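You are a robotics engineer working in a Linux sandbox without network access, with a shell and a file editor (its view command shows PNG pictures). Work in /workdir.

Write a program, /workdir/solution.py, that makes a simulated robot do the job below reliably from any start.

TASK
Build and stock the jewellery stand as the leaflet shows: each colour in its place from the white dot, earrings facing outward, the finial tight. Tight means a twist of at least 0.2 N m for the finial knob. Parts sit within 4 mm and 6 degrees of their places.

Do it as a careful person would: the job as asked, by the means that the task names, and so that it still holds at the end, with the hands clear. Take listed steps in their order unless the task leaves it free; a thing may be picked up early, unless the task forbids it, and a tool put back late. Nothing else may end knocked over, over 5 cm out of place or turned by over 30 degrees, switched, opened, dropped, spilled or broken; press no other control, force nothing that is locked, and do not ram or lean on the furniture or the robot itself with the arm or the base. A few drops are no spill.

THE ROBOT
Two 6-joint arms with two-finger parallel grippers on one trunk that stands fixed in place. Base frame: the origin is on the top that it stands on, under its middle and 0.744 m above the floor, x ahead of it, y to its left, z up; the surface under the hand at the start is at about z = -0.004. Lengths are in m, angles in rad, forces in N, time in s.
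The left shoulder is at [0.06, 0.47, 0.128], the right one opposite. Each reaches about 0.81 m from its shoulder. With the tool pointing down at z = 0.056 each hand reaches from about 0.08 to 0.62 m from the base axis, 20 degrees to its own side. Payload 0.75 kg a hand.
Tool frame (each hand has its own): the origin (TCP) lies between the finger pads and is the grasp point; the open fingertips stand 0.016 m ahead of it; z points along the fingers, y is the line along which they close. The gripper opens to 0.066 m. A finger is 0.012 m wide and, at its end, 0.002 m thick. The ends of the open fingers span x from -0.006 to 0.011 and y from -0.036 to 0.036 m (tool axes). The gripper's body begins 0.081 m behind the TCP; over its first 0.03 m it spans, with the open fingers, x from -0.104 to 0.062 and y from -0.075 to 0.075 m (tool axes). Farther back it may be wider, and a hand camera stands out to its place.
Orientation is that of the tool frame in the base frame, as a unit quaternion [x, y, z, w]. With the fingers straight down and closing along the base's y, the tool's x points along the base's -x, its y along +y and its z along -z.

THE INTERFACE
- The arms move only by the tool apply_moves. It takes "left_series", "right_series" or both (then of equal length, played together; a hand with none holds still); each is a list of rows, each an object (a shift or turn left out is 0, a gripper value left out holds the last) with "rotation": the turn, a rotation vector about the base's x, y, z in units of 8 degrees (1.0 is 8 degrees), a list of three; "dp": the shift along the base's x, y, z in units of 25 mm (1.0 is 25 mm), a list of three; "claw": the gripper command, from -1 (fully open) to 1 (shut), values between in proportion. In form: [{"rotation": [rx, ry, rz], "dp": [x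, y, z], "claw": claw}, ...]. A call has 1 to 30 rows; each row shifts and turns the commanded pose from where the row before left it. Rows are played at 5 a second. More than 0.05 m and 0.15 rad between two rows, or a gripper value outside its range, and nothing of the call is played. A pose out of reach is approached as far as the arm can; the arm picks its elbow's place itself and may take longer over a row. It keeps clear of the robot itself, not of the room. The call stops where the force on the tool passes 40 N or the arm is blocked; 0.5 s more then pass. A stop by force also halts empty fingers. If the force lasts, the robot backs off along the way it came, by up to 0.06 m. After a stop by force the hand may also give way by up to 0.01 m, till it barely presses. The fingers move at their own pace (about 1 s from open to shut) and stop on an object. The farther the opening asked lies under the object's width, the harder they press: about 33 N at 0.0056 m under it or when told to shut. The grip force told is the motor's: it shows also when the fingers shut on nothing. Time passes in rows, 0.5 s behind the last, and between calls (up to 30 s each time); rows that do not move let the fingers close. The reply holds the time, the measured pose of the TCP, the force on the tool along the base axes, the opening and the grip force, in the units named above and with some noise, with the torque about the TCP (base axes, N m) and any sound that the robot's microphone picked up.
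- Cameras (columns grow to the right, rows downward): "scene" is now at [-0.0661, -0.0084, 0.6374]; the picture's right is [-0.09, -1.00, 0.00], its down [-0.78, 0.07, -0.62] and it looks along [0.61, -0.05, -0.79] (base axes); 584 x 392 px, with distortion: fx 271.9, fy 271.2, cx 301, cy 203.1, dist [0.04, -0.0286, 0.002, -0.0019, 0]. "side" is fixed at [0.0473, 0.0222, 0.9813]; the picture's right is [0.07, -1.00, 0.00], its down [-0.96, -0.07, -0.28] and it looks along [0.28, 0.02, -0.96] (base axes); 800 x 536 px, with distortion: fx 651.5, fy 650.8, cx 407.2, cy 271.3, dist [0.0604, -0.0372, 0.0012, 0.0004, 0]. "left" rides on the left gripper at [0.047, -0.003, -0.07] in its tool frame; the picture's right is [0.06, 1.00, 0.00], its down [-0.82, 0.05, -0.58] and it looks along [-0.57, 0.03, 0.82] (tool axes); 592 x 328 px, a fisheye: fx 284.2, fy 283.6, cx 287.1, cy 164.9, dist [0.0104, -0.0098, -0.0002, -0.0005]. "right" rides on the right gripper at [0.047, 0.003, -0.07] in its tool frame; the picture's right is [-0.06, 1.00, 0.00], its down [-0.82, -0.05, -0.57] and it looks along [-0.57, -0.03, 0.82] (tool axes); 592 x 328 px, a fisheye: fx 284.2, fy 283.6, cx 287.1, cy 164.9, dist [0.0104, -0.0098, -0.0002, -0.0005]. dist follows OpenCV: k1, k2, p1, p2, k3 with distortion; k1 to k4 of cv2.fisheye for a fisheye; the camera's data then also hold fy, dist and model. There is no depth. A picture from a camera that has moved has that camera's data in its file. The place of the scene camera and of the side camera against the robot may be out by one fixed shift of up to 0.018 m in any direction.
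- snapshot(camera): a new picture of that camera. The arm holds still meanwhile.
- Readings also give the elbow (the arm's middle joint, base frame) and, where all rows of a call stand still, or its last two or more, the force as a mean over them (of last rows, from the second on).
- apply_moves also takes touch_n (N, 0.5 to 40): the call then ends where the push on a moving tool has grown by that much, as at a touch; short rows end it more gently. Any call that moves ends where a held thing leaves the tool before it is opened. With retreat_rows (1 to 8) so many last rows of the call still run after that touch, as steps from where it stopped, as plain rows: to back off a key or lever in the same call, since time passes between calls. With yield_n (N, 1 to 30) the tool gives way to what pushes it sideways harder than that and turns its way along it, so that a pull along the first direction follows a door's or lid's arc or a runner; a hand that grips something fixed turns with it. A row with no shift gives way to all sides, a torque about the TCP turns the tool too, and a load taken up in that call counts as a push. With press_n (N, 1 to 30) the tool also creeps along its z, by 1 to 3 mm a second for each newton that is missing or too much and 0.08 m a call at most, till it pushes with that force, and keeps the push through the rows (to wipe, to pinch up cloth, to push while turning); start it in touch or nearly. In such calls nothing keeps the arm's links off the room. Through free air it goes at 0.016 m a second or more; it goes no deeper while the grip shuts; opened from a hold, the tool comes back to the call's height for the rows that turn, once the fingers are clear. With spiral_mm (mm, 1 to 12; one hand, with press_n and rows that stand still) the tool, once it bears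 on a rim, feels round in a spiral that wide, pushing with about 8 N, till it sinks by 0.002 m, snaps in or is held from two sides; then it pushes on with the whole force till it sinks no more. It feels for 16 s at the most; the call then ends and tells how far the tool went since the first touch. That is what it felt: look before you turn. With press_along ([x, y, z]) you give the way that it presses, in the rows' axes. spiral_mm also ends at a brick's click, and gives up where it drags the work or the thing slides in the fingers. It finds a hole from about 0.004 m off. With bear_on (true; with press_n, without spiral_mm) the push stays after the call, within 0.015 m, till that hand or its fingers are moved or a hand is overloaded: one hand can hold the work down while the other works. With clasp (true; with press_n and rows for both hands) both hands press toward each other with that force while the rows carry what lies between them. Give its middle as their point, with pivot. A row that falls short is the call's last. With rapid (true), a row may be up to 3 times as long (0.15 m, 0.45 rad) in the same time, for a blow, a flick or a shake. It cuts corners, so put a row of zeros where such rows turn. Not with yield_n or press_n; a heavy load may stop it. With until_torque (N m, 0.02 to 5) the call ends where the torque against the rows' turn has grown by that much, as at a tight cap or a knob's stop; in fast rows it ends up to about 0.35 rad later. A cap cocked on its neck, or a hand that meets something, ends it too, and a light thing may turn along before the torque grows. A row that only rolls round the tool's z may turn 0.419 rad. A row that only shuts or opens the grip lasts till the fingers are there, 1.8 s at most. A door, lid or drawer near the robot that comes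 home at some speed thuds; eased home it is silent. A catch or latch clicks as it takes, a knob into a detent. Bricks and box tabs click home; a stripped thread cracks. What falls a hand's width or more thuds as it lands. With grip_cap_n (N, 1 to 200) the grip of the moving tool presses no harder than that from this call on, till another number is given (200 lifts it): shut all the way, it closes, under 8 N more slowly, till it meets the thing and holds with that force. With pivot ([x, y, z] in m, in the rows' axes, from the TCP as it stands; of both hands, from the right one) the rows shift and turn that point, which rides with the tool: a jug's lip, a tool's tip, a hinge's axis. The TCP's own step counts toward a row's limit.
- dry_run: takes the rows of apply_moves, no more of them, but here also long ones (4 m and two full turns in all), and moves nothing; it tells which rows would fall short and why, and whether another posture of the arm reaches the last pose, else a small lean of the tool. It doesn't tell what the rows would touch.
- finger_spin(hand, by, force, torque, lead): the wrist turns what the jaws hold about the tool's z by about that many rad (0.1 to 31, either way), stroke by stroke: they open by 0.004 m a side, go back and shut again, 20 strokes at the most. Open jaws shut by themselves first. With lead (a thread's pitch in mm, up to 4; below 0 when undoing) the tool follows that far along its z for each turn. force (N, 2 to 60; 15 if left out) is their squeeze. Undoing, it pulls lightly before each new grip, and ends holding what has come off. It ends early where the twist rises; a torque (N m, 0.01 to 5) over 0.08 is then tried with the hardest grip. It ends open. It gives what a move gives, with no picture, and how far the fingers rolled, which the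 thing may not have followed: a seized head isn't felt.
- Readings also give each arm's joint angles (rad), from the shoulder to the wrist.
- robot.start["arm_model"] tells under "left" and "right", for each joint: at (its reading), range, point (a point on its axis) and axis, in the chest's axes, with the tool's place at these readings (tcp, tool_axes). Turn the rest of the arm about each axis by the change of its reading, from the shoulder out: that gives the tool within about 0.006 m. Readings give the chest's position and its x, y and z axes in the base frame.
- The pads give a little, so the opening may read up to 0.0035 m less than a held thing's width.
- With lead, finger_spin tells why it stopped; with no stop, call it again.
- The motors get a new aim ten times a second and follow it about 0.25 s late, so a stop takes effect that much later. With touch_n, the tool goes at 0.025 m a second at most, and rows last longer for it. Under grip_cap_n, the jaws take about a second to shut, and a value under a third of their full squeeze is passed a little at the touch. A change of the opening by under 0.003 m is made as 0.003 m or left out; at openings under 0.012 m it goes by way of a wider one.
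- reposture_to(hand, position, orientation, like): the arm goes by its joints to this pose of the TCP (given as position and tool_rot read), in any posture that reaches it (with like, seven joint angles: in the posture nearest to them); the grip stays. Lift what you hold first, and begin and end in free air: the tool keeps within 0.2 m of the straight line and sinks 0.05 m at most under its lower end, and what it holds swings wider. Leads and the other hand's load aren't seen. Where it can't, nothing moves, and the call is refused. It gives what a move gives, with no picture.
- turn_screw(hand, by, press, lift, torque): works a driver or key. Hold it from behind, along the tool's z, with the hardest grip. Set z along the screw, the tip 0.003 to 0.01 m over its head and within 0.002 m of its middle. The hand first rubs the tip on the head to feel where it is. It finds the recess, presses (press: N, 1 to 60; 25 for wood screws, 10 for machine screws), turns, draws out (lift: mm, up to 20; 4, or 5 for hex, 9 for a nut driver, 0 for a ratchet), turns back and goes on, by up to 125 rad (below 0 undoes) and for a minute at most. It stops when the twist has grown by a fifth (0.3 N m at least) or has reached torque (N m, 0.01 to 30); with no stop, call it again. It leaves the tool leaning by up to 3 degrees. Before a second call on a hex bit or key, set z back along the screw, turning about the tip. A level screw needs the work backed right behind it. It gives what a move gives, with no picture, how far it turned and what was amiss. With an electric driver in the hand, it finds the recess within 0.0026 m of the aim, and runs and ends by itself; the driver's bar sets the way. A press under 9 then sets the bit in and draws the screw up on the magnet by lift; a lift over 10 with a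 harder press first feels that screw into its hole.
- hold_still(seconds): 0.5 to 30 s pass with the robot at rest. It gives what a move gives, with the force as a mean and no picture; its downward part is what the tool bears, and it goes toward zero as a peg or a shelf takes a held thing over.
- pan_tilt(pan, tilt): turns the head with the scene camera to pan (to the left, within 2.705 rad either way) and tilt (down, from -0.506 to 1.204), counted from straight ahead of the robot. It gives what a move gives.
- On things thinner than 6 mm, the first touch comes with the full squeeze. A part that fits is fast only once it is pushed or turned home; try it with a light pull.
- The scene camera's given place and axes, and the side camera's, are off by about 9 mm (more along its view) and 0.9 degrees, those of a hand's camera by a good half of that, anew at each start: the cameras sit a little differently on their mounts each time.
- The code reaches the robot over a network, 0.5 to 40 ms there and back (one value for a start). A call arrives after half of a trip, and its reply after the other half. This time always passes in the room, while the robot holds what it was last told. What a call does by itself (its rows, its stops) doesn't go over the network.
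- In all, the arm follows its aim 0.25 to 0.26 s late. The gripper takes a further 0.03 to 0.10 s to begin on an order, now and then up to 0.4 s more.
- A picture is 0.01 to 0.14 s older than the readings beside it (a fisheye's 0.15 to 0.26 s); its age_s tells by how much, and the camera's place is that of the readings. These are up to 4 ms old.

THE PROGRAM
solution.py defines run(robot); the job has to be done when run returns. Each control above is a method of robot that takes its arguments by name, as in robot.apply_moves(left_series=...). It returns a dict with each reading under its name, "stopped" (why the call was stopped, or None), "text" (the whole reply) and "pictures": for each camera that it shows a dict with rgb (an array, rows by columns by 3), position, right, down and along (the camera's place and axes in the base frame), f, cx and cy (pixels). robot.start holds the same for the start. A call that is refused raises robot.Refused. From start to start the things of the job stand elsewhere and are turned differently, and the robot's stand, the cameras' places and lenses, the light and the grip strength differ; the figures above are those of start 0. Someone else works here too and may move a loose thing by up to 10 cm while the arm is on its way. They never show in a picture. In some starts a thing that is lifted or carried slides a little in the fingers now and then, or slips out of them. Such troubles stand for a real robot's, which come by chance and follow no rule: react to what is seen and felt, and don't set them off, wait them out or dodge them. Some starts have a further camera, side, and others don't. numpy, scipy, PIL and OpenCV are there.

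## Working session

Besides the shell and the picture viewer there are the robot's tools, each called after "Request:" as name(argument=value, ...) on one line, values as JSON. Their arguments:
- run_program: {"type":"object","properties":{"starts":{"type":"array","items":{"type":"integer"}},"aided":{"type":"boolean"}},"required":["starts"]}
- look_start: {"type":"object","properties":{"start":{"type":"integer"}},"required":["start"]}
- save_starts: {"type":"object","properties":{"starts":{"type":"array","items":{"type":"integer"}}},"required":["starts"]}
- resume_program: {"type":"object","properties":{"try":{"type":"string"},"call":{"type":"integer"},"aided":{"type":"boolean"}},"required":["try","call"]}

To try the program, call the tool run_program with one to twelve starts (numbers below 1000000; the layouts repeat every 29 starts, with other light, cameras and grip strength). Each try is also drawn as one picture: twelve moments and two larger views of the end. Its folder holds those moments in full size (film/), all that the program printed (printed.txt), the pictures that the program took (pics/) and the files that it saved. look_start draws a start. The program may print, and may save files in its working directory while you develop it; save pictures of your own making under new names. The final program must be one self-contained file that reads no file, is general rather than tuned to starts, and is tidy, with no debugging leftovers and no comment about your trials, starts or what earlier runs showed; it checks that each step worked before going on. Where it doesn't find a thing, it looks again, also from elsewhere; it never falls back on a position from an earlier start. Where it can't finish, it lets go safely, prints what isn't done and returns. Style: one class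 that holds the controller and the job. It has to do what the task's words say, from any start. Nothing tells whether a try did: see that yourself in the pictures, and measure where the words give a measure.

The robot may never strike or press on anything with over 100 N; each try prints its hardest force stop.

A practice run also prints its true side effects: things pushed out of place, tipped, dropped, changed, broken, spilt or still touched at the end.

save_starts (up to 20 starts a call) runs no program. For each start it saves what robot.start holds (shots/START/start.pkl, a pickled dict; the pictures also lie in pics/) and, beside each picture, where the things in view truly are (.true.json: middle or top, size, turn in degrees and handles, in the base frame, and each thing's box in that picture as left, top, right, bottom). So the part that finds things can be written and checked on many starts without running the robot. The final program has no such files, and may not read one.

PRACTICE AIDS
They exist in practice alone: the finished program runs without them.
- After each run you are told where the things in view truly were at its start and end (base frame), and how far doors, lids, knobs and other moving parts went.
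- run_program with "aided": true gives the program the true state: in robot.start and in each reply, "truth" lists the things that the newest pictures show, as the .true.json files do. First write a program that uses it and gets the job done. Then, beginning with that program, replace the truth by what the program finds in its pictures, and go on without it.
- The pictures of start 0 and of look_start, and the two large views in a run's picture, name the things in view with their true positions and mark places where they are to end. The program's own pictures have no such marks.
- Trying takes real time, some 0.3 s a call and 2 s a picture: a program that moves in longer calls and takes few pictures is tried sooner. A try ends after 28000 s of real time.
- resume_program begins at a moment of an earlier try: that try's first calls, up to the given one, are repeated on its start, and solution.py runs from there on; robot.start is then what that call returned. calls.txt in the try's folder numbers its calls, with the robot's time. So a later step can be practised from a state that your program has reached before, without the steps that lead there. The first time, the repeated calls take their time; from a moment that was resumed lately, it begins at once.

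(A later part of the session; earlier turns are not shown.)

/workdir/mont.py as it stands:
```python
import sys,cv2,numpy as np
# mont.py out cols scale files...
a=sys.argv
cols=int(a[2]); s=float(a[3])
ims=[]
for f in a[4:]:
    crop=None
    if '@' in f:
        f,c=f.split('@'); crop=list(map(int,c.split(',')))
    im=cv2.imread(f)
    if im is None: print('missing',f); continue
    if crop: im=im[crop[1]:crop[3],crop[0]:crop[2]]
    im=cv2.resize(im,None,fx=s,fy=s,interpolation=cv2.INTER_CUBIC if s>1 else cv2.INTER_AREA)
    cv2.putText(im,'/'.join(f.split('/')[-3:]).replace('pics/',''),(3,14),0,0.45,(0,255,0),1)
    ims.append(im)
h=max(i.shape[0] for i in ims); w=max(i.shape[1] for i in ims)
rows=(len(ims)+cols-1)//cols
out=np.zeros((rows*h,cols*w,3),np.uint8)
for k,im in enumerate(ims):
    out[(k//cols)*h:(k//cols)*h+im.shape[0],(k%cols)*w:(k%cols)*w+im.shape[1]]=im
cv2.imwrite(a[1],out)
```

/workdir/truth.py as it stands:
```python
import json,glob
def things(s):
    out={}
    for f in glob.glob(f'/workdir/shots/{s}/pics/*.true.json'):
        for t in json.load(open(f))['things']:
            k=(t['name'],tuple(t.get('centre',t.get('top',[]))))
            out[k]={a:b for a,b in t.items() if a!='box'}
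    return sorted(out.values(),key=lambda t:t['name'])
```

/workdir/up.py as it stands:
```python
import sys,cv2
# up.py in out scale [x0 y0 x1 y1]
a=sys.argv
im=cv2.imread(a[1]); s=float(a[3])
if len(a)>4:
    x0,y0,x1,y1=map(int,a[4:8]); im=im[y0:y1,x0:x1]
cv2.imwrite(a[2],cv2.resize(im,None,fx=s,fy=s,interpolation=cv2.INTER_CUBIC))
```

View /tmp/v/a.png

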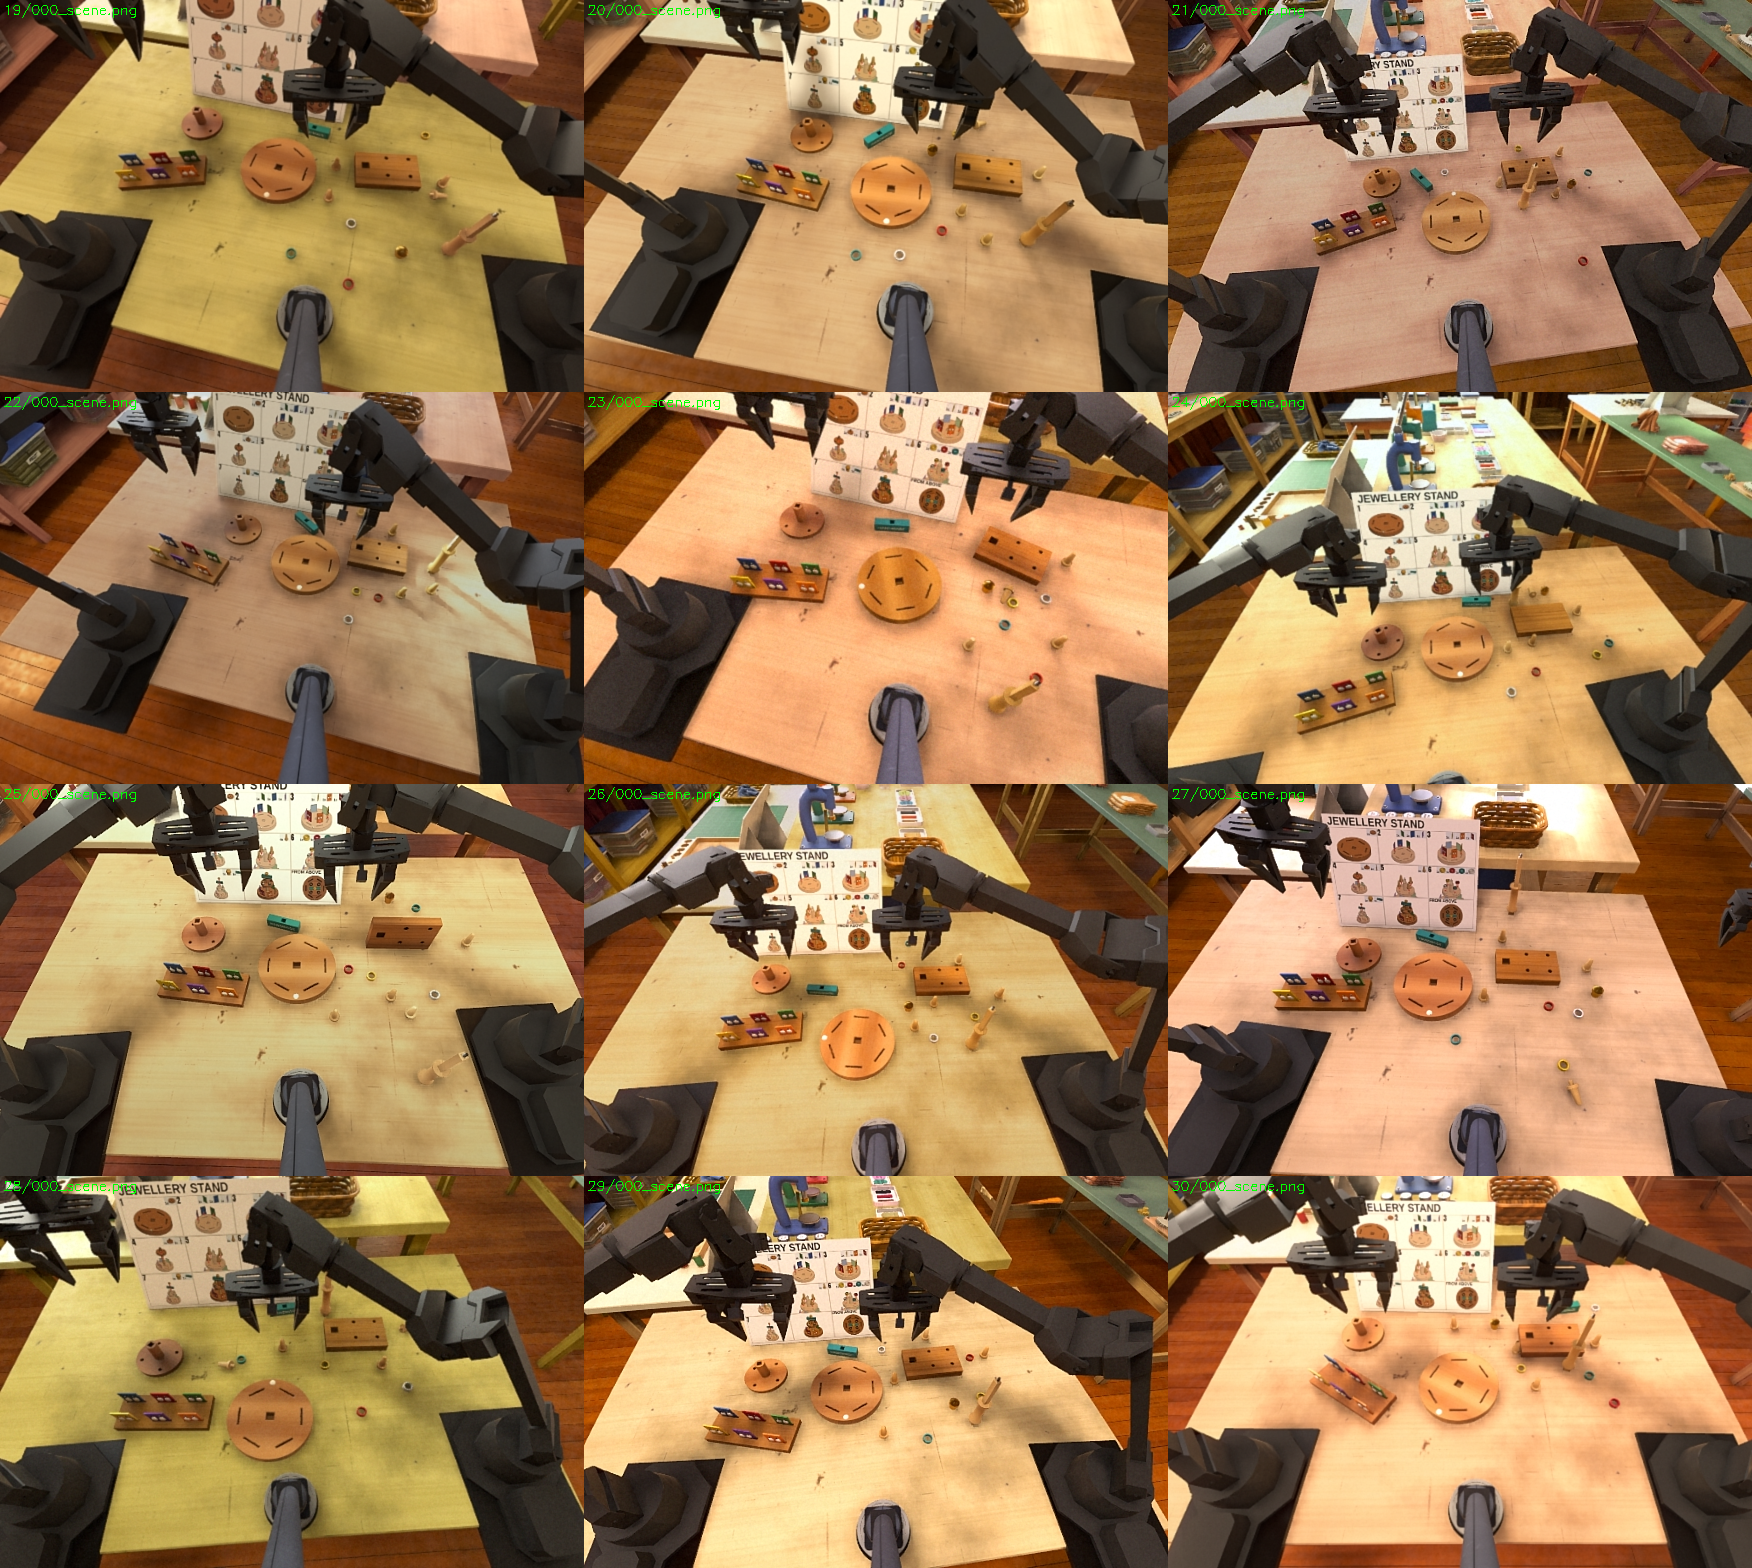

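```bash
cd /workdir; cat > solution.py <<'E'
import numpy as np, time, json
def run(robot):
    s=robot.start
    print([k for k in s]); print([m for m in dir(robot) if not m.startswith('_')])
    print(json.dumps(s.get('truth'))[:1500])
    def show(r,t0,tag):
        print(tag,'real %.2f'%(time.time()-t0),'t',r.get('time'),r.get('stopped'),'L',r.get('left_position'),r.get('left_tool_rot'),r.get('left_wrist_force'),'R',r.get('right_position'),r.get('right_tool_rot'),r.get('right_wrist_force'),list(r.get('pictures',{})))
    t0=time.time(); r=robot.apply_moves(left_series=[{'dp':[0,0,0]}]*2); show(r,t0,'still')
    print(r['text'])
    for i in range(3):
        t0=time.time(); r=robot.apply_moves(left_series=[{'dp':[0,0,0]}]*2); show(r,t0,'still')
    t0=time.time(); r=robot.apply_moves(left_series=[{'dp':[0,0,-1]}]*4); show(r,t0,'down .1')
    t0=time.time(); r=robot.hold_still(seconds=1); show(r,t0,'hold')
    for i in range(8):
        t0=time.time(); r=robot.apply_moves(left_series=[{'dp':[0.04,0,0]}]); show(r,t0,'x+1mm')
    for i in range(8):
        t0=time.time(); r=robot.apply_moves(left_series=[{'dp':[-0.04,0,0]}]); show(r,t0,'x-1mm')
    for i in range(8):
        t0=time.time(); r=robot.apply_moves(left_series=[{'dp':[0,0,0.04]}]); show(r,t0,'z+1mm')
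    t0=time.time(); r=robot.snapshot(camera='left'); show(r,t0,'snap'); print(r['text']); print([k for k in r])
    t0=time.time(); r=robot.snapshot(camera='scene'); show(r,t0,'snap')
    t0=time.time(); r=robot.pan_tilt(pan=0.1,tilt=0.7); show(r,t0,'pan')
    t0=time.time(); r=robot.dry_run(left_series=[{'dp':[20,0,0]}]); print(r)
    t0=time.time(); r=robot.apply_moves(left_series=[{'dp':[0,0,0.1]}]*30); show(r,t0,'30 rows')
    t0=time.time(); a=np.random.rand(1000,1000); b=a@a; print('matmul',time.time()-t0)
    import os; print(os.cpu_count(), os.getcwd())
E
```

```text
(no output)
```

Request:
run_program(starts=[0], aided=true)

```text
start 0: the program ran to its end; ended at 32 s after 35 calls; force stops 0; side effects: none; picture: runs/004_start0/film.png
truly, at the start (base frame, m): jewellery stand base middle [0.338, 0.083, 0.009], turned -90.0 degrees; stand post middle [0.233, -0.242, 0.094], turned -75.0 degrees; ring tier middle [0.404, 0.314, 0.026], turned -77.0 degrees; header sign middle [0.481, 0.101, 0.009], turned -103.0 degrees; ring cone middle [0.363, -0.048, 0.021], turned 22.0 degrees; resin ring middle [0.485, -0.017, 0.001], turned -90.0 degrees; ring cone middle [0.206, -0.01, 0.021], turned -127.0 degrees; resin ring middle [0.191, -0.118, 0.001], turned 15.0 degrees; ring cone middle [0.526, -0.158, 0.021], turned 12.0 degrees; resin ring middle [0.443, -0.282, 0.001], turned -88.0 degrees; ring cone middle [0.445, -0.323, 0.021], turned -83.0 degrees; resin ring middle [0.303, -0.28, 0.001], turned 171.0 degrees; drop earring card middle [0.255, 0.302, 0.03], turned -101.0 degrees; drop earring card middle [0.195, 0.242, 0.03], turned -101.0 degrees; drop earring card middle [0.223, 0.38, 0.03], turned -101.0 degrees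; drop earring card middle [0.241, 0.233, 0.03], turned -101.0 degrees
truly, at the end (base frame, m): jewellery stand base middle [0.338, 0.083, 0.009], turned -90.0 degrees; stand post middle [0.233, -0.242, 0.094], turned -75.0 degrees; ring tier middle [0.404, 0.314, 0.026], turned -77.0 degrees; header sign middle [0.481, 0.101, 0.009], turned -103.0 degrees; ring cone middle [0.363, -0.048, 0.021], turned 22.0 degrees; resin ring middle [0.485, -0.017, 0.001], turned -90.0 degrees; ring cone middle [0.206, -0.01, 0.021], turned -127.0 degrees; resin ring middle [0.191, -0.118, 0.001], turned 15.0 degrees; ring cone middle [0.526, -0.158, 0.021], turned 12.0 degrees; resin ring middle [0.443, -0.282, 0.001], turned -88.0 degrees; ring cone middle [0.445, -0.323, 0.021], turned -83.0 degrees; resin ring middle [0.303, -0.28, 0.001], turned 171.0 degrees; drop earring card middle [0.255, 0.302, 0.03], turned -101.0 degrees; drop earring card middle [0.195, 0.242, 0.03], turned -101.0 degrees; drop earring card middle [0.223, 0.38, 0.03], turned -101.0 degrees; drop earring card middle [0.241, 0.233, 0.03], turned -101.0 degrees
92, 0.192, 0.026], 'yaw': -90.0, 'tilt': 0, 'foot_top_z': [-0.004, 0.022]}, {'name': 'stand post', 'centre': [0.233, -0.242, 0.094], 'size': [0.031, 0.031, 0.196], 'yaw': -75.0, 'tilt': 0, 'foot_top_z': [-0.004, 0.192]}, {'name': 'ring tier', 'centre': [0.404, 0.314, 0.026], 'size': [0.114, 0.114, 0.061], 'yaw': -77.0, 'tilt': 0, 'foot_top_z': [-0.004, 0.057]}, {'name': 'header sign', 'centre': [0.481, 0.101, 0.009], 'size': [0.09, 0.022, 0.025], 'yaw': -103.0, 'tilt': 0, 'foot_top_z': [-0.004, 0.021]}, {'name': 'ring cone', 'centre': [0.363, -0.048, 0.021], 'size': [0.024, 0.024, 0.049], 'yaw': 22.0, 'tilt': 0, 'foot_top_z': [-0.004, 0.045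]}, {'name': 'resin ring', 'centre': [0.485, -0.017, 0.001], 'size': [0.023, 0.023, 0.01], 'yaw': -90.0, 'tilt': 0, 'foot_top_z': [-0.004, 0.006]}, {'name': 'ring cone', 'centre': [0.206, -0.01, 0.021], 'size': [0.024, 0.024, 0.049], 'yaw': -127.0, 'tilt': 0, 'foot_top_z': [-0.004, 0.045]}, {'name': 'resin ring', 'centre': [0.191, -0.118, 0.001], 'size': [0.023, 0.023, 0.01], 'yaw': 15.0, 'tilt': 0, 'foot_top_z': [-0.004, 0.006]}, {'name': 'ring cone', 'centre': [0.526, -0.158, 0.021], 'size': [0.024, 0.024, 0.049], 'yaw': 12.0, 'tilt': 0, 'foot_top_z': [-0.004, 0.045]}, {'name': 'resin ring', 'centre': [0.443, -0.282, 0.001], 'size': [0.023, 0.023, 0.01], 'yaw': -88.0, 'tilt': 0, 'foot_top_z': [-0.004, 0.006]}, {'name': 'ring cone', 'centre': [0.445, -0.323, 0.021], 'size': [0.024, 0.024, 0.049], 'yaw': -83.0, 'tilt': 0, 'foot_top_z': [-0.004, 0.045]}, {'name': 'resin ring', 'centre': [0.303, -0.28, 0.001], 'size': [0.023, 0.023, 0.01], 'yaw': 171.0, 'tilt': 0, 'foot_top_z': [-0.004, 0.006]}, {'name': 'drop earring card', 'centre': [0.255, 0.302, 0.03], 'size': [0.039, 0.005, 0.059], 'yaw': -101.0, 'tilt': 2, 'foot_top_z': [0.001, 0.06]}, {'name': 'drop earring card', 'centre': [0.195, 0.242, 0.03], 'size': [0.039, 0.005, 0.059], 'yaw': -101.0, 'tilt': 2, 'foot_top_z': [0.001, 0.06]}, {'name': 'drop earring card', 'centre': [0.223, 0.38, 0.03], 'size': [0.039, 0.005, 0.059], 'yaw': -101.0, 'tilt': 2, 'foot_top_z': [0.001, 0.06]}, {'name': 'drop earring card', 'centre': [0.241, 0.233, 0.03], 'size': [0.039, 0.005, 0.059], 'yaw': -101.0, 'tilt': 2, 'foot_top_z': [0.001, 0.06]}], 'pictures': {}}
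30 rows real 3.38 t 32.1 None L [0.2818, 0.2144, 0.2918] [0.001, 1.0, 0.001, 0.0] [-3.0, 3.2, -3.2] R [0.3518, -0.0449, 0.2107] [0.0, 1.0, -0.007, -0.004] [-1.1, -2.7, -1.1] []
matmul 0.10386443138122559
2 /workdir/runs/004_start0
```

```bash
cd /workdir; ls runs/004_start0 runs/004_start0/*/; cut -c1-330 runs/004_start0/printed.txt; head -5 runs/004_start0/calls.txt
```

```text
runs/004_start0:
calls.txt
film
film.png
pics
printed.txt
solution.py

runs/004_start0/film/:
00_0s.png
01_5s.png
02_5s.png
03_10s.png
04_15s.png
05_15s.png
06_21s.png
07_21s.png
08_24s.png
09_32s.png
10_32s.png
11_32s.png

runs/004_start0/pics/:
000_left.json
000_left.png
000_right.json
000_right.png
000_scene.json
000_scene.png
000_side.json
000_side.png
035_left.json
035_left.png
036_scene.json
036_scene.png
['stopped', 'text', 'time', 'left_position', 'left_tool_rot', 'left_wrist_force', 'left_moment', 'left_opening', 'left_gripper_force', 'left_joint angles', 'left_elbow', 'right_position', 'right_tool_rot', 'right_wrist_force', 'right_moment', 'right_opening', 'right_gripper_force', 'right_joint angles', 'right_elbow', 'chest pos
['Refused', 'start']
[{"name": "jewellery stand base", "centre": [0.338, 0.083, 0.009], "size": [0.192, 0.192, 0.026], "yaw": -90.0, "tilt": 0, "foot_top_z": [-0.004, 0.022]}, {"name": "stand post", "centre": [0.233, -0.242, 0.094], "size": [0.031, 0.031, 0.196], "yaw": -75.0, "tilt": 0, "foot_top_z": [-0.004, 0.192]}, {"name": "ring tier", "centre"
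still real 0.63 t 1.0 None L [0.2833, 0.2132, 0.3082] [0.001, 1.0, 0.004, -0.004] [-1.5, 2.8, -3.3] R [0.3512, -0.0444, 0.2107] [0.0, 1.0, -0.005, -0.006] [2.8, 4.4, 3.0] []
time: 1.0
left_position: [0.2833, 0.2132, 0.3082]
left_tool_rot: [0.001, 1.0, 0.004, -0.004]
left_wrist_force: [-1.5, 2.8, -3.3]
left_mean force: [-1.66, 1.5, -2.26]
left_moment: [-0.16, -0.12, -0.01]
left_opening: 0.0659
left_gripper_force: 0.0
left_joint angles: [0.855, -0.023, 0.0, 1.326, 0.0, 1.848, 0.853]
left_elbow: [0.095, 0.4299, 0.429]
right_position: [0.3512, -0.0444, 0.2107]
right_tool_rot: [0.0, 1.0, -0.005, -0.006]
right_wrist_force: [2.8, 4.4, 3.0]
right_mean force: [1.98, 3.25, 2.21]
right_moment: [-0.15, 0.04, -0.01]
right_opening: 0.0659
right_gripper_force: 0.1
right_joint angles: [0.969, 0.654, 0.0, 0.644, 0.005, 1.859, 0.969]
right_elbow: [0.1902, -0.2801, 0.33]
left joints allow a turn about the tool's z of: [3.84, -2.094]
chest position: [-0.0, -0.0001, 0.1279]
chest axes: [[1.0, 0.0, 0.0], [0.0, 1.0, 0.0], [0.0, 0.0, 1.0]]
head pan, tilt: [-0.089, 0.906]
still real 0.57 t 1.9 None L [0.2833, 0.2132, 0.3082] [0.001, 1.0, 0.004, -0.004] [-1.4, 2.1, -2.0] R [0.3512, -0.0444, 0.2107] [0.0, 1.0, -0.005, -0.006] [2.1, 4.2, 3.4] []
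still real 0.60 t 2.8 None L [0.2833, 0.2132, 0.3082] [0.001, 1.0, 0.004, -0.004] [-2.8, 2.4, -2.5] R [0.3512, -0.0444, 0.2107] [0.0, 1.0, -0.005, -0.006] [2.6, 5.3, 2.1] []
still real 0.56 t 3.8 None L [0.2833, 0.2132, 0.3082] [0.001, 1.0, 0.004, -0.004] [-1.7, 2.1, -3.6] R [0.3512, -0.0444, 0.2107] [0.0, 1.0, -0.005, -0.006] [2.3, 2.9, 3.0] []
down .1 real 0.86 t 5.1 None L [0.2821, 0.2132, 0.2066] [0.002, 1.0, 0.01, -0.007] [3.3, -3.1, 1.7] R [0.3512, -0.0444, 0.2107] [0.0, 1.0, -0.005, -0.006] [2.0, 5.3, 2.2] []
hold real 1.08 t 6.6 None L [0.282, 0.2132, 0.205] [0.002, 1.0, 0.01, -0.007] [3.9, -3.7, 2.7] R [0.3512, -0.0444, 0.2107] [0.0, 1.0, -0.005, -0.006] [1.9, 4.5, 2.5] []
x+1mm real 0.45 t 7.4 None L [0.2826, 0.214, 0.2048] [0.001, 1.0, 0.01, -0.007] [3.0, -2.4, 1.6] R [0.3512, -0.0444, 0.2107] [0.0, 1.0, -0.005, -0.006] [1.9, 4.5, 1.1] []
x+1mm real 0.47 t 8.1 None L [0.283, 0.2143, 0.2046] [0.001, 1.0, 0.01, -0.007] [0.3, -1.1, 0.0] R [0.3512, -0.0444, 0.2107] [0.0, 1.0, -0.005, -0.006] [2.4, 4.3, 3.0] []
x+1mm real 0.48 t 8.8 None L [0.2844, 0.2155, 0.2047] [0.0, 1.0, 0.01, -0.007] [-1.3, 0.2, -1.9] R [0.3512, -0.0444, 0.2107] [0.0, 1.0, -0.005, -0.006] [1.9, 4.2, 1.8] []
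x+1mm real 0.45 t 9.6 None L [0.2851, 0.2158, 0.205] [0.0, 1.0, 0.008, -0.007] [-1.8, 1.5, -1.3] R [0.3512, -0.0444, 0.2107] [0.0, 1.0, -0.005, -0.006] [3.3, 3.3, 1.6] []
x+1mm real 0.47 t 10.3 None L [0.2857, 0.2151, 0.2061] [0.0, 1.0, 0.008, -0.006] [-2.7, 2.1, -1.8] R [0.3512, -0.0444, 0.2107] [0.0, 1.0, -0.005, -0.006] [2.7, 3.4, 2.7] []
x+1mm real 0.66 t 11.1 None L [0.2867, 0.2159, 0.2059] [0.0, 1.0, 0.008, -0.005] [-1.5, 2.7, -1.3] R [0.3512, -0.0444, 0.2107] [0.0, 1.0, -0.005, -0.006] [2.6, 4.0, 1.4] []
x+1mm real 0.46 t 11.8 None L [0.2877, 0.216, 0.2067] [0.0, 1.0, 0.006, -0.004] [-3.0, 2.1, -2.1] R [0.3512, -0.0444, 0.2107] [0.0, 1.0, -0.005, -0.006] [2.6, 4.3, 2.8] []
x+1mm real 0.48 t 12.5 None L [0.2888, 0.2158, 0.2082] [0.0, 1.0, 0.004, -0.003] [-3.2, 2.2, -2.5] R [0.3512, -0.0444, 0.2106] [0.0, 1.0, -0.005, -0.006] [3.4, 3.8, 2.4] []
x-1mm real 0.46 t 13.3 None L [0.2888, 0.2158, 0.2083] [0.0, 1.0, 0.004, -0.003] [-2.3, 2.1, -1.5] R [0.3512, -0.0444, 0.2106] [0.0, 1.0, -0.005, -0.006] [2.3, 3.3, 2.8] []
x-1mm real 0.46 t 14.0 None L [0.2888, 0.2158, 0.2083] [0.0, 1.0, 0.004, -0.003] [-0.9, 0.8, 0.0] R [0.3512, -0.0444, 0.2106] [0.0, 1.0, -0.005, -0.006] [3.6, 4.3, 2.9] []
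x-1mm real 0.46 t 14.7 None L [0.2884, 0.215, 0.2083] [0.001, 1.0, 0.004, -0.003] [1.4, -0.6, 1.2] R [0.3512, -0.0444, 0.2106] [0.0, 1.0, -0.005, -0.006] [2.8, 4.5, 3.2] []
x-1mm real 0.47 t 15.5 None L [0.2882, 0.2148, 0.2083] [0.001, 1.0, 0.004, -0.003] [2.3, -1.3, 2.1] R [0.3512, -0.0444, 0.2106] [0.0, 1.0, -0.005, -0.006] [1.9, 3.8, 1.5] []
x-1mm real 0.67 t 16.2 None L [0.2867, 0.2143, 0.2077] [0.001, 1.0, 0.005, -0.004] [3.1, -3.2, 1.8] R [0.3512, -0.0444, 0.2106] [0.0, 1.0, -0.005, -0.006] [2.8, 3.7, 3.0] []
x-1mm real 0.48 t 16.9 None L [0.2854, 0.2141, 0.2064] [0.001, 1.0, 0.006, -0.004] [2.1, -1.4, 2.0] R [0.3512, -0.0444, 0.2106] [0.0, 1.0, -0.005, -0.006] [2.7, 3.7, 3.1] []
x-1mm real 0.45 t 17.7 None L [0.285, 0.2137, 0.2063] [0.001, 1.0, 0.006, -0.004] [2.6, -1.1, 1.0] R [0.3512, -0.0444, 0.2106] [0.0, 1.0, -0.005, -0.006] [2.2, 3.9, 2.9] []
x-1mm real 0.44 t 18.4 None L [0.284, 0.2128, 0.2063] [0.001, 1.0, 0.006, -0.004] [2.2, -2.9, 1.8] R [0.3512, -0.0444, 0.2106] [0.0, 1.0, -0.005, -0.006] [3.8, 3.5, 3.2] []
z+1mm real 0.44 t 19.1 None L [0.2832, 0.2124, 0.2055] [0.002, 1.0, 0.007, -0.005] [1.8, -1.6, 0.2] R [0.3512, -0.0444, 0.2106] [0.0, 1.0, -0.005, -0.006] [2.6, 4.9, 2.4] []
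z+1mm real 0.44 t 19.9 None L [0.2832, 0.2124, 0.2055] [0.002, 1.0, 0.007, -0.005] [1.5, -1.9, -0.5] R [0.3512, -0.0444, 0.2106] [0.0, 1.0, -0.005, -0.006] [2.3, 4.1, 2.1] []
z+1mm real 0.45 t 20.6 None L [0.2827, 0.2129, 0.2056] [0.002, 1.0, 0.008, -0.006] [0.3, -1.8, -2.1] R [0.3512, -0.0444, 0.2106] [0.0, 1.0, -0.005, -0.006] [2.1, 5.1, 3.7] []
z+1mm real 0.63 t 21.4 None L [0.2824, 0.2135, 0.206] [0.002, 1.0, 0.01, -0.007] [-0.5, 1.1, -2.6] R [0.3512, -0.0444, 0.2106] [0.0, 1.0, -0.005, -0.006] [2.6, 4.0, 3.1] []
z+1mm real 0.37 t 22.1 None L [0.2822, 0.2139, 0.2065] [0.001, 1.0, 0.01, -0.008] [-0.7, 0.5, -2.9] R [0.3512, -0.0444, 0.2106] [0.0, 1.0, -0.005, -0.006] [2.8, 4.1, 2.7] []
z+1mm real 0.42 t 22.8 None L [0.2822, 0.2136, 0.2075] [0.001, 1.0, 0.01, -0.008] [0.1, 1.0, -2.6] R [0.3512, -0.0444, 0.2106] [0.0, 1.0, -0.005, -0.006] [3.0, 4.4, 2.8] []
z+1mm real 0.43 t 23.6 None L [0.2821, 0.2137, 0.208] [0.001, 1.0, 0.01, -0.008] [0.3, 0.2, -3.1] R [0.3512, -0.0444, 0.2106] [0.0, 1.0, -0.005, -0.006] [3.1, 4.6, 2.9] []
z+1mm real 0.43 t 24.3 None L [0.2824, 0.2133, 0.2093] [0.001, 1.0, 0.01, -0.007] [-0.2, 0.6, -3.4] R [0.3512, -0.0444, 0.2106] [0.0, 1.0, -0.005, -0.006] [2.9, 3.4, 3.3] []
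snap real 0.63 t None None L None None None R None None None ['left']
taken
['stopped', 'text', 'taken', 'truth', 'pictures']
snap real 0.37 t None None L None None None R None None None ['scene']
pan real 0.56 t 25.6 None L [0.2826, 0.2131, 0.2099] [0.001, 1.0, 0.009, -0.007] [-0.7, 0.9, -2.8] R [0.3519, -0.0449, 0.2107] [0.0, 1.0, -0.007, -0.004] [-2.3, -3.2, -1.4] []
{'stopped': None, 'text': 'left hand would fall short: row 1 (row 1: the arm is stretched; short by 0.258 m and 0.0 rad; no clear posture reaches the last pose from here)', 'left hand would fall short': 'row 1 (row 1: the arm is stretched; short by 0.258 m and 0.0 rad; no clear posture reaches the last pose from here)', 'truth':
30 rows real 3.38 t 32.1 None L [0.2818, 0.2144, 0.2918] [0.001, 1.0, 0.001, 0.0] [-3.0, 3.2, -3.2] R [0.3518, -0.0449, 0.2107] [0.0, 1.0, -0.007, -0.004] [-1.1, -2.7, -1.1] []
matmul 0.10386443138122559
2 /workdir/runs/004_start0
1 1.0 s apply_moves
2 1.9 s apply_moves
3 2.8 s apply_moves
4 3.8 s apply_moves
5 5.1 s apply_moves
```

View /workdir/runs/004_start0/film.png

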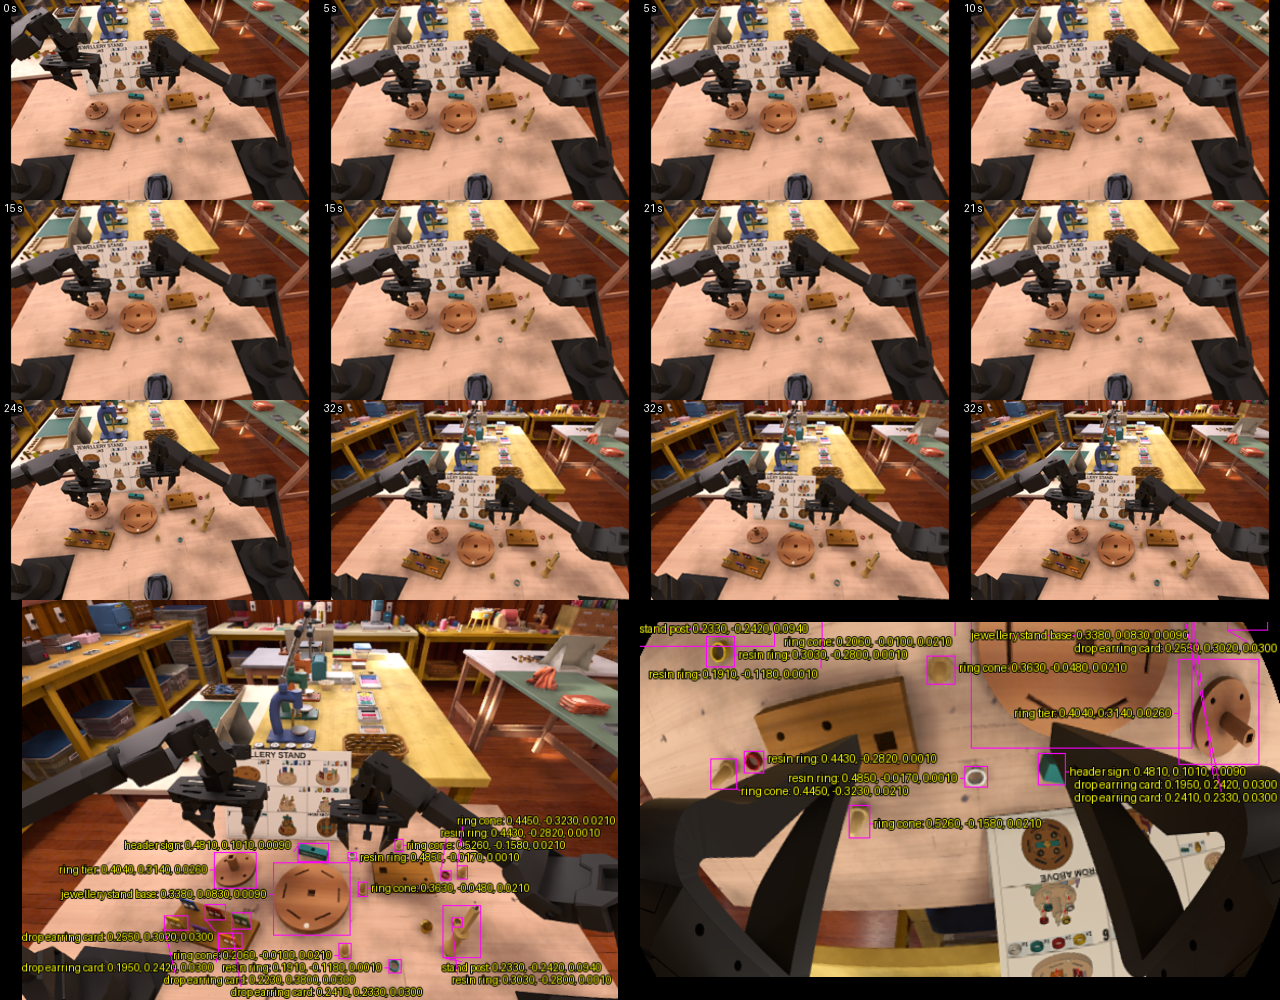

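```bash
mkdir -p /workdir/dev; cd /workdir; mv up.py mont.py truth.py dev/; cat > dev/lib0.py <<'E'
import numpy as np, cv2, pickle
from scipy.spatial.transform import Rotation as Rot
J=[0,1,3,4,5,6]
def rv(v): return cv2.Rodrigues(np.asarray(v,float))[0]
def logr(R): return Rot.from_matrix(R).as_rotvec()
def T(R=np.eye(3),p=(0,0,0)):
    M=np.eye(4); M[:3,:3]=R; M[:3,3]=p; return M
def inv(M): return T(M[:3,:3].T,-M[:3,:3].T@M[:3,3])
def ap(M,P): return np.asarray(P)@M[:3,:3].T+M[:3,3]
DOWN=np.diag([-1.,1,-1])
def down(yaw,pitch=0,roll=0): return rv([0,0,yaw])@DOWN@rv([0,pitch,0])@rv([roll,0,0])
def campose(p): return T(orth(np.stack([p['right'],p['down'],p['along']],1)),p['position'])
def orth(R):
    u,_,v=np.linalg.svd(R); return u@v
def project(p,X):
    X=np.asarray(X,float); d=p['dist']
    if p['model']=='fisheye':
        r=np.hypot(X[...,0],X[...,1])+1e-12; t=np.arctan2(r,X[...,2]); t2=t*t
        k=t*(1+t2*(d[0]+t2*(d[1]+t2*(d[2]+t2*d[3]))))/r
        x,y=X[...,0]*k,X[...,1]*k
    else:
        a,b=X[...,0]/X[...,2],X[...,1]/X[...,2]; r2=a*a+b*b; k=1+r2*(d[0]+r2*(d[1]+r2*d[4]))
        x=a*k+2*d[2]*a*b+d[3]*(r2+2*a*a); y=b*k+d[2]*(r2+2*b*b)+2*d[3]*a*b
    return np.stack([x*p['f']+p['cx'],y*p['fy']+p['cy']],-1)
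def rays(p,uv):
    uv=np.asarray(uv,float); d=p['dist']
    x=(uv[...,0]-p['cx'])/p['f']; y=(uv[...,1]-p['cy'])/p['fy']
    if p['model']=='fisheye':
        r=np.hypot(x,y)+1e-12; t=r.copy()
        for _ in range(8):
            t2=t*t; t=r/(1+t2*(d[0]+t2*(d[1]+t2*(d[2]+t2*d[3]))))
        return np.stack([x/r*np.sin(t),y/r*np.sin(t),np.cos(t)],-1)
    a,b=x.copy(),y.copy()
    for _ in range(10):
        r2=a*a+b*b; k=1+r2*(d[0]+r2*(d[1]+r2*d[4]))
        a,b=(x-2*d[2]*a*b-d[3]*(r2+2*a*a))/k,(y-d[2]*(r2+2*b*b)-2*d[3]*a*b)/k
    v=np.stack([a,b,np.ones_like(a)],-1); return v/np.linalg.norm(v,axis=-1,keepdims=True)
class Kin:
    def __init__(s,start,h):
        m=start['arm_model'][h]; C=T(np.array(start['chest axes']).T,start['chest position'])
        s.q0=np.array(m['at'])[J]; s.lim=np.array(m['range'])[J]
        s.pt=ap(C,np.array(m['point'])[J]); a=np.array(m['axis'])[J]@C[:3,:3].T; s.ax=a/np.linalg.norm(a,axis=1,keepdims=True)
        s.M=C@T(orth(np.array(m['tool_axes']).T),m['tcp'])
    def fk(s,q,full=False):
        A=np.eye(4); P=[];X=[]
        for i in range(6):
            P.append(ap(A,s.pt[i])); X.append(A[:3,:3]@s.ax[i])
            R=rv(s.ax[i]*(q[i]-s.q0[i])); A=A@T(R,s.pt[i]-R@s.pt[i])
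        A=A@s.M
        if not full: return A
        P=np.array(P);X=np.array(X)
        return A,np.vstack([np.cross(X,A[:3,3]-P).T,X.T]),P,X
    def ik(s,M,q):
        q=np.array(q,float)
        for _ in range(60):
            A,Jm,_,_=s.fk(q,True); e=np.r_[M[:3,3]-A[:3,3],logr(M[:3,:3]@A[:3,:3].T)]
            if np.abs(e).max()<1e-6: break
            dq=np.linalg.solve(Jm.T@Jm+1e-5*np.eye(6),Jm.T@e); q+=dq*min(1,0.4/np.abs(dq).max())
        ok=np.abs(e).max()<1e-4 and (q>s.lim[:,0]).all() and (q<s.lim[:,1]).all()
        return q,ok
class Bot:
    def __init__(s,robot):
        s.r=robot; s.last=robot.start; s.k={h:Kin(robot.start,h) for h in('left','right')}
        s.cmd={h:s.pose(h) for h in s.k}; s.log=[]; s.shots=[]
    def pose(s,h): return T(Rot.from_quat(s.last[h+'_tool_rot']).as_matrix(),s.last[h+'_position'])
    def q(s,h): return np.array(s.last[h+'_joint angles'])[J]
    def play(s,h,poses,claw=None,**kw):
        rows=[]
        for M in poses:
            r={'dp':((M[:3,3]-s.cmd[h][:3,3])/.025).tolist(),'rotation':(logr(M[:3,:3]@s.cmd[h][:3,:3].T)/np.radians(8)).tolist()}
            if claw is not None: r['claw']=claw
            rows.append(r); s.cmd[h]=M
        for i in range(0,len(rows),30):
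            s.last=s.r.apply_moves(**{h+'_series':rows[i:i+30]},**kw)
            if s.last['stopped']: print('STOP',s.last['stopped']); break
        s.log.append((h,s.cmd[h].copy(),{k:v for k,v in s.last.items() if k not in('pictures','truth')}))
    def go(s,h,M,claw=None,settle=2,step=.04,**kw):
        A=s.cmd[h]; d=M[:3,3]-A[:3,3]; w=logr(M[:3,:3]@A[:3,:3].T)
        n=max(1,int(np.ceil(max(np.linalg.norm(d)/step,np.linalg.norm(w)/.14))))
        s.play(h,[T(rv(w*k/n)@A[:3,:3],A[:3,3]+d*k/n) for k in range(1,n+1)]+[M]*settle,claw,**kw)
    def snap(s,c,tag=''):
        r=s.r.snapshot(camera=c); p=r['pictures'][c]
        p=dict(p,cam=c,tag=tag,read={k:v for k,v in s.last.items() if k not in('pictures','text')},truth=r.get('truth'))
        s.shots.append(p); return p
    def save(s):
        st={k:v for k,v in s.r.start.items() if k!='pictures'}
        for p in s.shots: p['png']=cv2.imencode('.png',p.pop('rgb'))[1]
        pickle.dump(dict(start=st,log=s.log,shots=s.shots),open('data.pkl','wb'))
def load(run):
    d=pickle.load(open(f'/workdir/runs/{run}/data.pkl','rb'))
    for p in d['shots']: p['rgb']=cv2.imdecode(p.pop('png'),1)
    return d
CAM=T(orth(np.array([[0,1,0],[-.82,0,-.573],[-.573,0,.82]]).T),[.047,0,-.07])
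def view(target,yaw,pitch,dist,ang=0.3,roll=0):
    """tool pose from which target is seen at dist, ang rad off the tool axis"""
    R=down(yaw,pitch,roll); t=CAM[:3,3]+dist*np.array([-np.sin(ang),0,np.cos(ang)])
    return T(R,np.array(target)-R@t)
E
cat > solution.py <<'E'
import sys; sys.path.insert(0,'/workdir/dev')
from lib0 import *
def run(robot):
    b=Bot(robot); tr=robot.start['truth']
    g=lambda n:[t for t in tr if t['name']==n]
    base=np.array(g('jewellery stand base')[0]['centre']); base[2]*=1; base[2]=g('jewellery stand base')[0]['foot_top_z'][1]
    park={'left':T(down(0),[.3,.5,.33]),'right':T(down(0),[.3,-.5,.33])}
    for h in park:
        M=b.cmd[h].copy(); M[2,3]=.33; b.go(h,M,settle=0)
    for h in park: b.go(h,park[h])
    b.snap('scene','clear'); b.snap('side','clear')
    rng=np.random.default_rng(1)
    for h,sg in(('left',-1),('right',1)):
        b.go(h,T(down(sg*1.0),[base[0],base[1],.3]))
        n=0
        for yaw in np.linspace(-1.6,1.6,36)+sg*1.0:
            for _ in range(50):
                M=view(base+np.r_[rng.uniform(-.03,.03,2),0],yaw,rng.uniform(-.5,.4),rng.uniform(.18,.33),ang=rng.uniform(.3,.5),roll=rng.uniform(-.35,.35))
                q,ok=b.k[h].ik(M,b.q(h))
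                if ok and M[2,3]>.11 and M[0,3]<.42: break
            else: continue
            b.go(h,M,settle=4); b.snap(h,'base')
        b.go(h,T(down(sg*1.0),[base[0],base[1],.3]))
        b.go(h,park[h])
        for c in(1,0,-1):
            b.go(h,park[h],claw=c,settle=7); b.snap(h,'claw')
    b.save()
E
```

```text
(no output)
```

Request:
run_program(starts=[0,12,26], aided=true)

```text
start 0: the program ran to its end; ended at 195 s after 168 calls; force stops 0; side effects: none; picture: runs/005_start0/film.png
truly, at the start (base frame, m): jewellery stand base middle [0.338, 0.083, 0.009], turned -90.0 degrees; stand post middle [0.233, -0.242, 0.094], turned -75.0 degrees; ring tier middle [0.404, 0.314, 0.026], turned -77.0 degrees; header sign middle [0.481, 0.101, 0.009], turned -103.0 degrees; ring cone middle [0.363, -0.048, 0.021], turned 22.0 degrees; resin ring middle [0.485, -0.017, 0.001], turned -90.0 degrees; ring cone middle [0.206, -0.01, 0.021], turned -127.0 degrees; resin ring middle [0.191, -0.118, 0.001], turned 15.0 degrees; ring cone middle [0.526, -0.158, 0.021], turned 12.0 degrees; resin ring middle [0.443, -0.282, 0.001], turned -88.0 degrees; ring cone middle [0.445, -0.323, 0.021], turned -83.0 degrees; resin ring middle [0.303, -0.28, 0.001], turned 171.0 degrees; drop earring card middle [0.255, 0.302, 0.03], turned -101.0 degrees; drop earring card middle [0.195, 0.242, 0.03], turned -101.0 degrees; drop earring card middle [0.223, 0.38, 0.03], turned -101.0 degrees; drop earring card middle [0.241, 0.233, 0.03], turned -101.0 degrees
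truly, at the end (base frame, m): jewellery stand base middle [0.338, 0.083, 0.009], turned -90.0 degrees; stand post middle [0.233, -0.242, 0.094], turned -75.0 degrees; ring tier middle [0.404, 0.314, 0.026], turned -77.0 degrees; header sign middle [0.481, 0.101, 0.009], turned -103.0 degrees; ring cone middle [0.32, -0.054, 0.006], turned 143.0 degrees; resin ring middle [0.485, -0.017, 0.001], turned -90.0 degrees; ring cone middle [0.206, -0.01, 0.021], turned -127.0 degrees; resin ring middle [0.191, -0.118, 0.001], turned 15.0 degrees; ring cone middle [0.526, -0.158, 0.021], turned 12.0 degrees; resin ring middle [0.443, -0.282, 0.001], turned -88.0 degrees; ring cone middle [0.445, -0.323, 0.021], turned -83.0 degrees; resin ring middle [0.303, -0.28, 0.001], turned 171.0 degrees; drop earring card middle [0.255, 0.302, 0.03], turned -101.0 degrees; drop earring card middle [0.195, 0.242, 0.03], turned -101.0 degrees; drop earring card middle [0.223, 0.38, 0.03], turned -101.0 degrees; drop earring card middle [0.241, 0.233, 0.03], turned -101.0 degrees

start 12: the program ran to its end; ended at 196 s after 168 calls; force stops 0; side effects: none; picture: runs/005_start12/film.png
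truly, at the start (base frame, m): jewellery stand base middle [0.252, 0.073, 0.011], turned 99.0 degrees; stand post middle [0.341, -0.251, 0.092], turned 103.0 degrees; ring tier middle [0.429, 0.317, 0.027], turned -74.0 degrees; header sign middle [0.472, 0.133, 0.01], turned -95.0 degrees; ring cone middle [0.506, -0.284, 0.022], turned 30.0 degrees; resin ring middle [0.338, -0.065, 0.003], turned 55.0 degrees; ring cone middle [0.322, -0.053, 0.022], turned 12.0 degrees; resin ring middle [0.28, -0.168, 0.003], turned -17.0 degrees; ring cone middle [0.554, -0.157, 0.022], turned -2.0 degrees; resin ring middle [0.569, -0.198, 0.003], turned -133.0 degrees; ring cone middle [0.242, -0.086, 0.022], turned 114.0 degrees; resin ring middle [0.406, 0.016, 0.003], turned 153.0 degrees; drop earring card middle [0.265, 0.348, 0.031], turned -58.0 degrees; drop earring card middle [0.263, 0.268, 0.031], turned -58.0 degrees; drop earring card middle [0.192, 0.382, 0.031], turned -58.0 degrees; drop earring card middle [0.301, 0.291, 0.031], turned -58.0 degrees
truly, at the end (base frame, m): jewellery stand base middle [0.257, 0.078, 0.011], turned 102.0 degrees; stand post middle [0.341, -0.251, 0.092], turned 103.0 degrees; ring tier middle [0.429, 0.317, 0.027], turned -74.0 degrees; header sign middle [0.472, 0.133, 0.01], turned -95.0 degrees; ring cone middle [0.506, -0.284, 0.022], turned 30.0 degrees; resin ring middle [0.339, -0.067, 0.003], turned 56.0 degrees; ring cone middle [0.326, -0.06, 0.022], turned 13.0 degrees; resin ring middle [0.28, -0.168, 0.003], turned -17.0 degrees; ring cone middle [0.554, -0.157, 0.022], turned -2.0 degrees; resin ring middle [0.569, -0.198, 0.003], turned -133.0 degrees; ring cone middle [0.283, -0.113, 0.008], turned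 40.0 degrees; resin ring middle [0.406, 0.016, 0.003], turned 153.0 degrees; drop earring card middle [0.265, 0.348, 0.031], turned -58.0 degrees; drop earring card middle [0.263, 0.268, 0.031], turned -58.0 degrees; drop earring card middle [0.192, 0.382, 0.031], turned -58.0 degrees; drop earring card middle [0.301, 0.291, 0.031], turned -58.0 degrees

start 26: the program ran to its end; ended at 190 s after 168 calls; force stops 0; side effects: none; picture: runs/005_start26/film.png
truly, at the start (base frame, m): jewellery stand base middle [0.236, 0.038, 0.004], turned 171.0 degrees; stand post middle [0.206, -0.246, 0.085], turned 29.0 degrees; ring tier middle [0.466, 0.291, 0.02], turned -112.0 degrees; header sign middle [0.408, 0.136, 0.004], turned 81.0 degrees; ring cone middle [0.266, -0.112, 0.015], turned -98.0 degrees; resin ring middle [0.234, -0.157, -0.004], turned -42.0 degrees; ring cone middle [0.35, -0.366, 0.015], turned -11.0 degrees; resin ring middle [0.586, -0.139, -0.004], turned 12.0 degrees; ring cone middle [0.484, -0.282, 0.015], turned -176.0 degrees; resin ring middle [0.491, -0.104, -0.004], turned 121.0 degrees; ring cone middle [0.334, -0.175, 0.015], turned -18.0 degrees; resin ring middle [0.288, -0.281, -0.004], turned 78.0 degrees; drop earring card middle [0.312, 0.283, 0.024], turned -87.0 degrees; drop earring card middle [0.27, 0.214, 0.024], turned -87.0 degrees; drop earring card middle [0.264, 0.349, 0.024], turned -87.0 degrees; drop earring card middle [0.315, 0.216, 0.024], turned -87.0 degrees
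truly, at the end (base frame, m): jewellery stand base middle [0.236, 0.038, 0.004], turned 171.0 degrees; stand post middle [0.206, -0.246, 0.085], turned 29.0 degrees; ring tier middle [0.466, 0.291, 0.02], turned -112.0 degrees; header sign middle [0.408, 0.136, 0.004], turned 81.0 degrees; ring cone middle [0.266, -0.112, 0.015], turned -98.0 degrees; resin ring middle [0.234, -0.157, -0.004], turned -42.0 degrees; ring cone middle [0.35, -0.366, 0.015], turned -11.0 degrees; resin ring middle [0.586, -0.139, -0.004], turned 12.0 degrees; ring cone middle [0.484, -0.282, 0.015], turned -176.0 degrees; resin ring middle [0.491, -0.104, -0.004], turned 121.0 degrees; ring cone middle [0.334, -0.175, 0.015], turned -18.0 degrees; resin ring middle [0.288, -0.281, -0.004], turned 78.0 degrees; drop earring card middle [0.312, 0.283, 0.024], turned -87.0 degrees; drop earring card middle [0.27, 0.214, 0.024], turned -87.0 degrees; drop earring card middle [0.264, 0.349, 0.024], turned -87.0 degrees; drop earring card middle [0.315, 0.216, 0.024], turned -87.0 degrees
```

```bash
cd /workdir; ls -la runs runs/*/data.pkl
```

```text
-rw-r--r-- 1 agent agent 22818965 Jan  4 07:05 runs/005_start0/data.pkl
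-rw-r--r-- 1 agent agent 22992840 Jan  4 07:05 runs/005_start12/data.pkl
-rw-r--r-- 1 agent agent 22228460 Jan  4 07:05 runs/005_start26/data.pkl

runs:
total 24
drwxr-xr-x 6 agent agent 4096 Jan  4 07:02 .
drwxr-xr-x 7 agent agent 4096 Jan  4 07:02 ..
drwxr-xr-x 4 agent agent 4096 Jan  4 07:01 004_start0
drwxr-xr-x 4 agent agent 4096 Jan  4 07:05 005_start0
drwxr-xr-x 4 agent agent 4096 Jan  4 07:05 005_start12
drwxr-xr-x 4 agent agent 4096 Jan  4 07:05 005_start26
```

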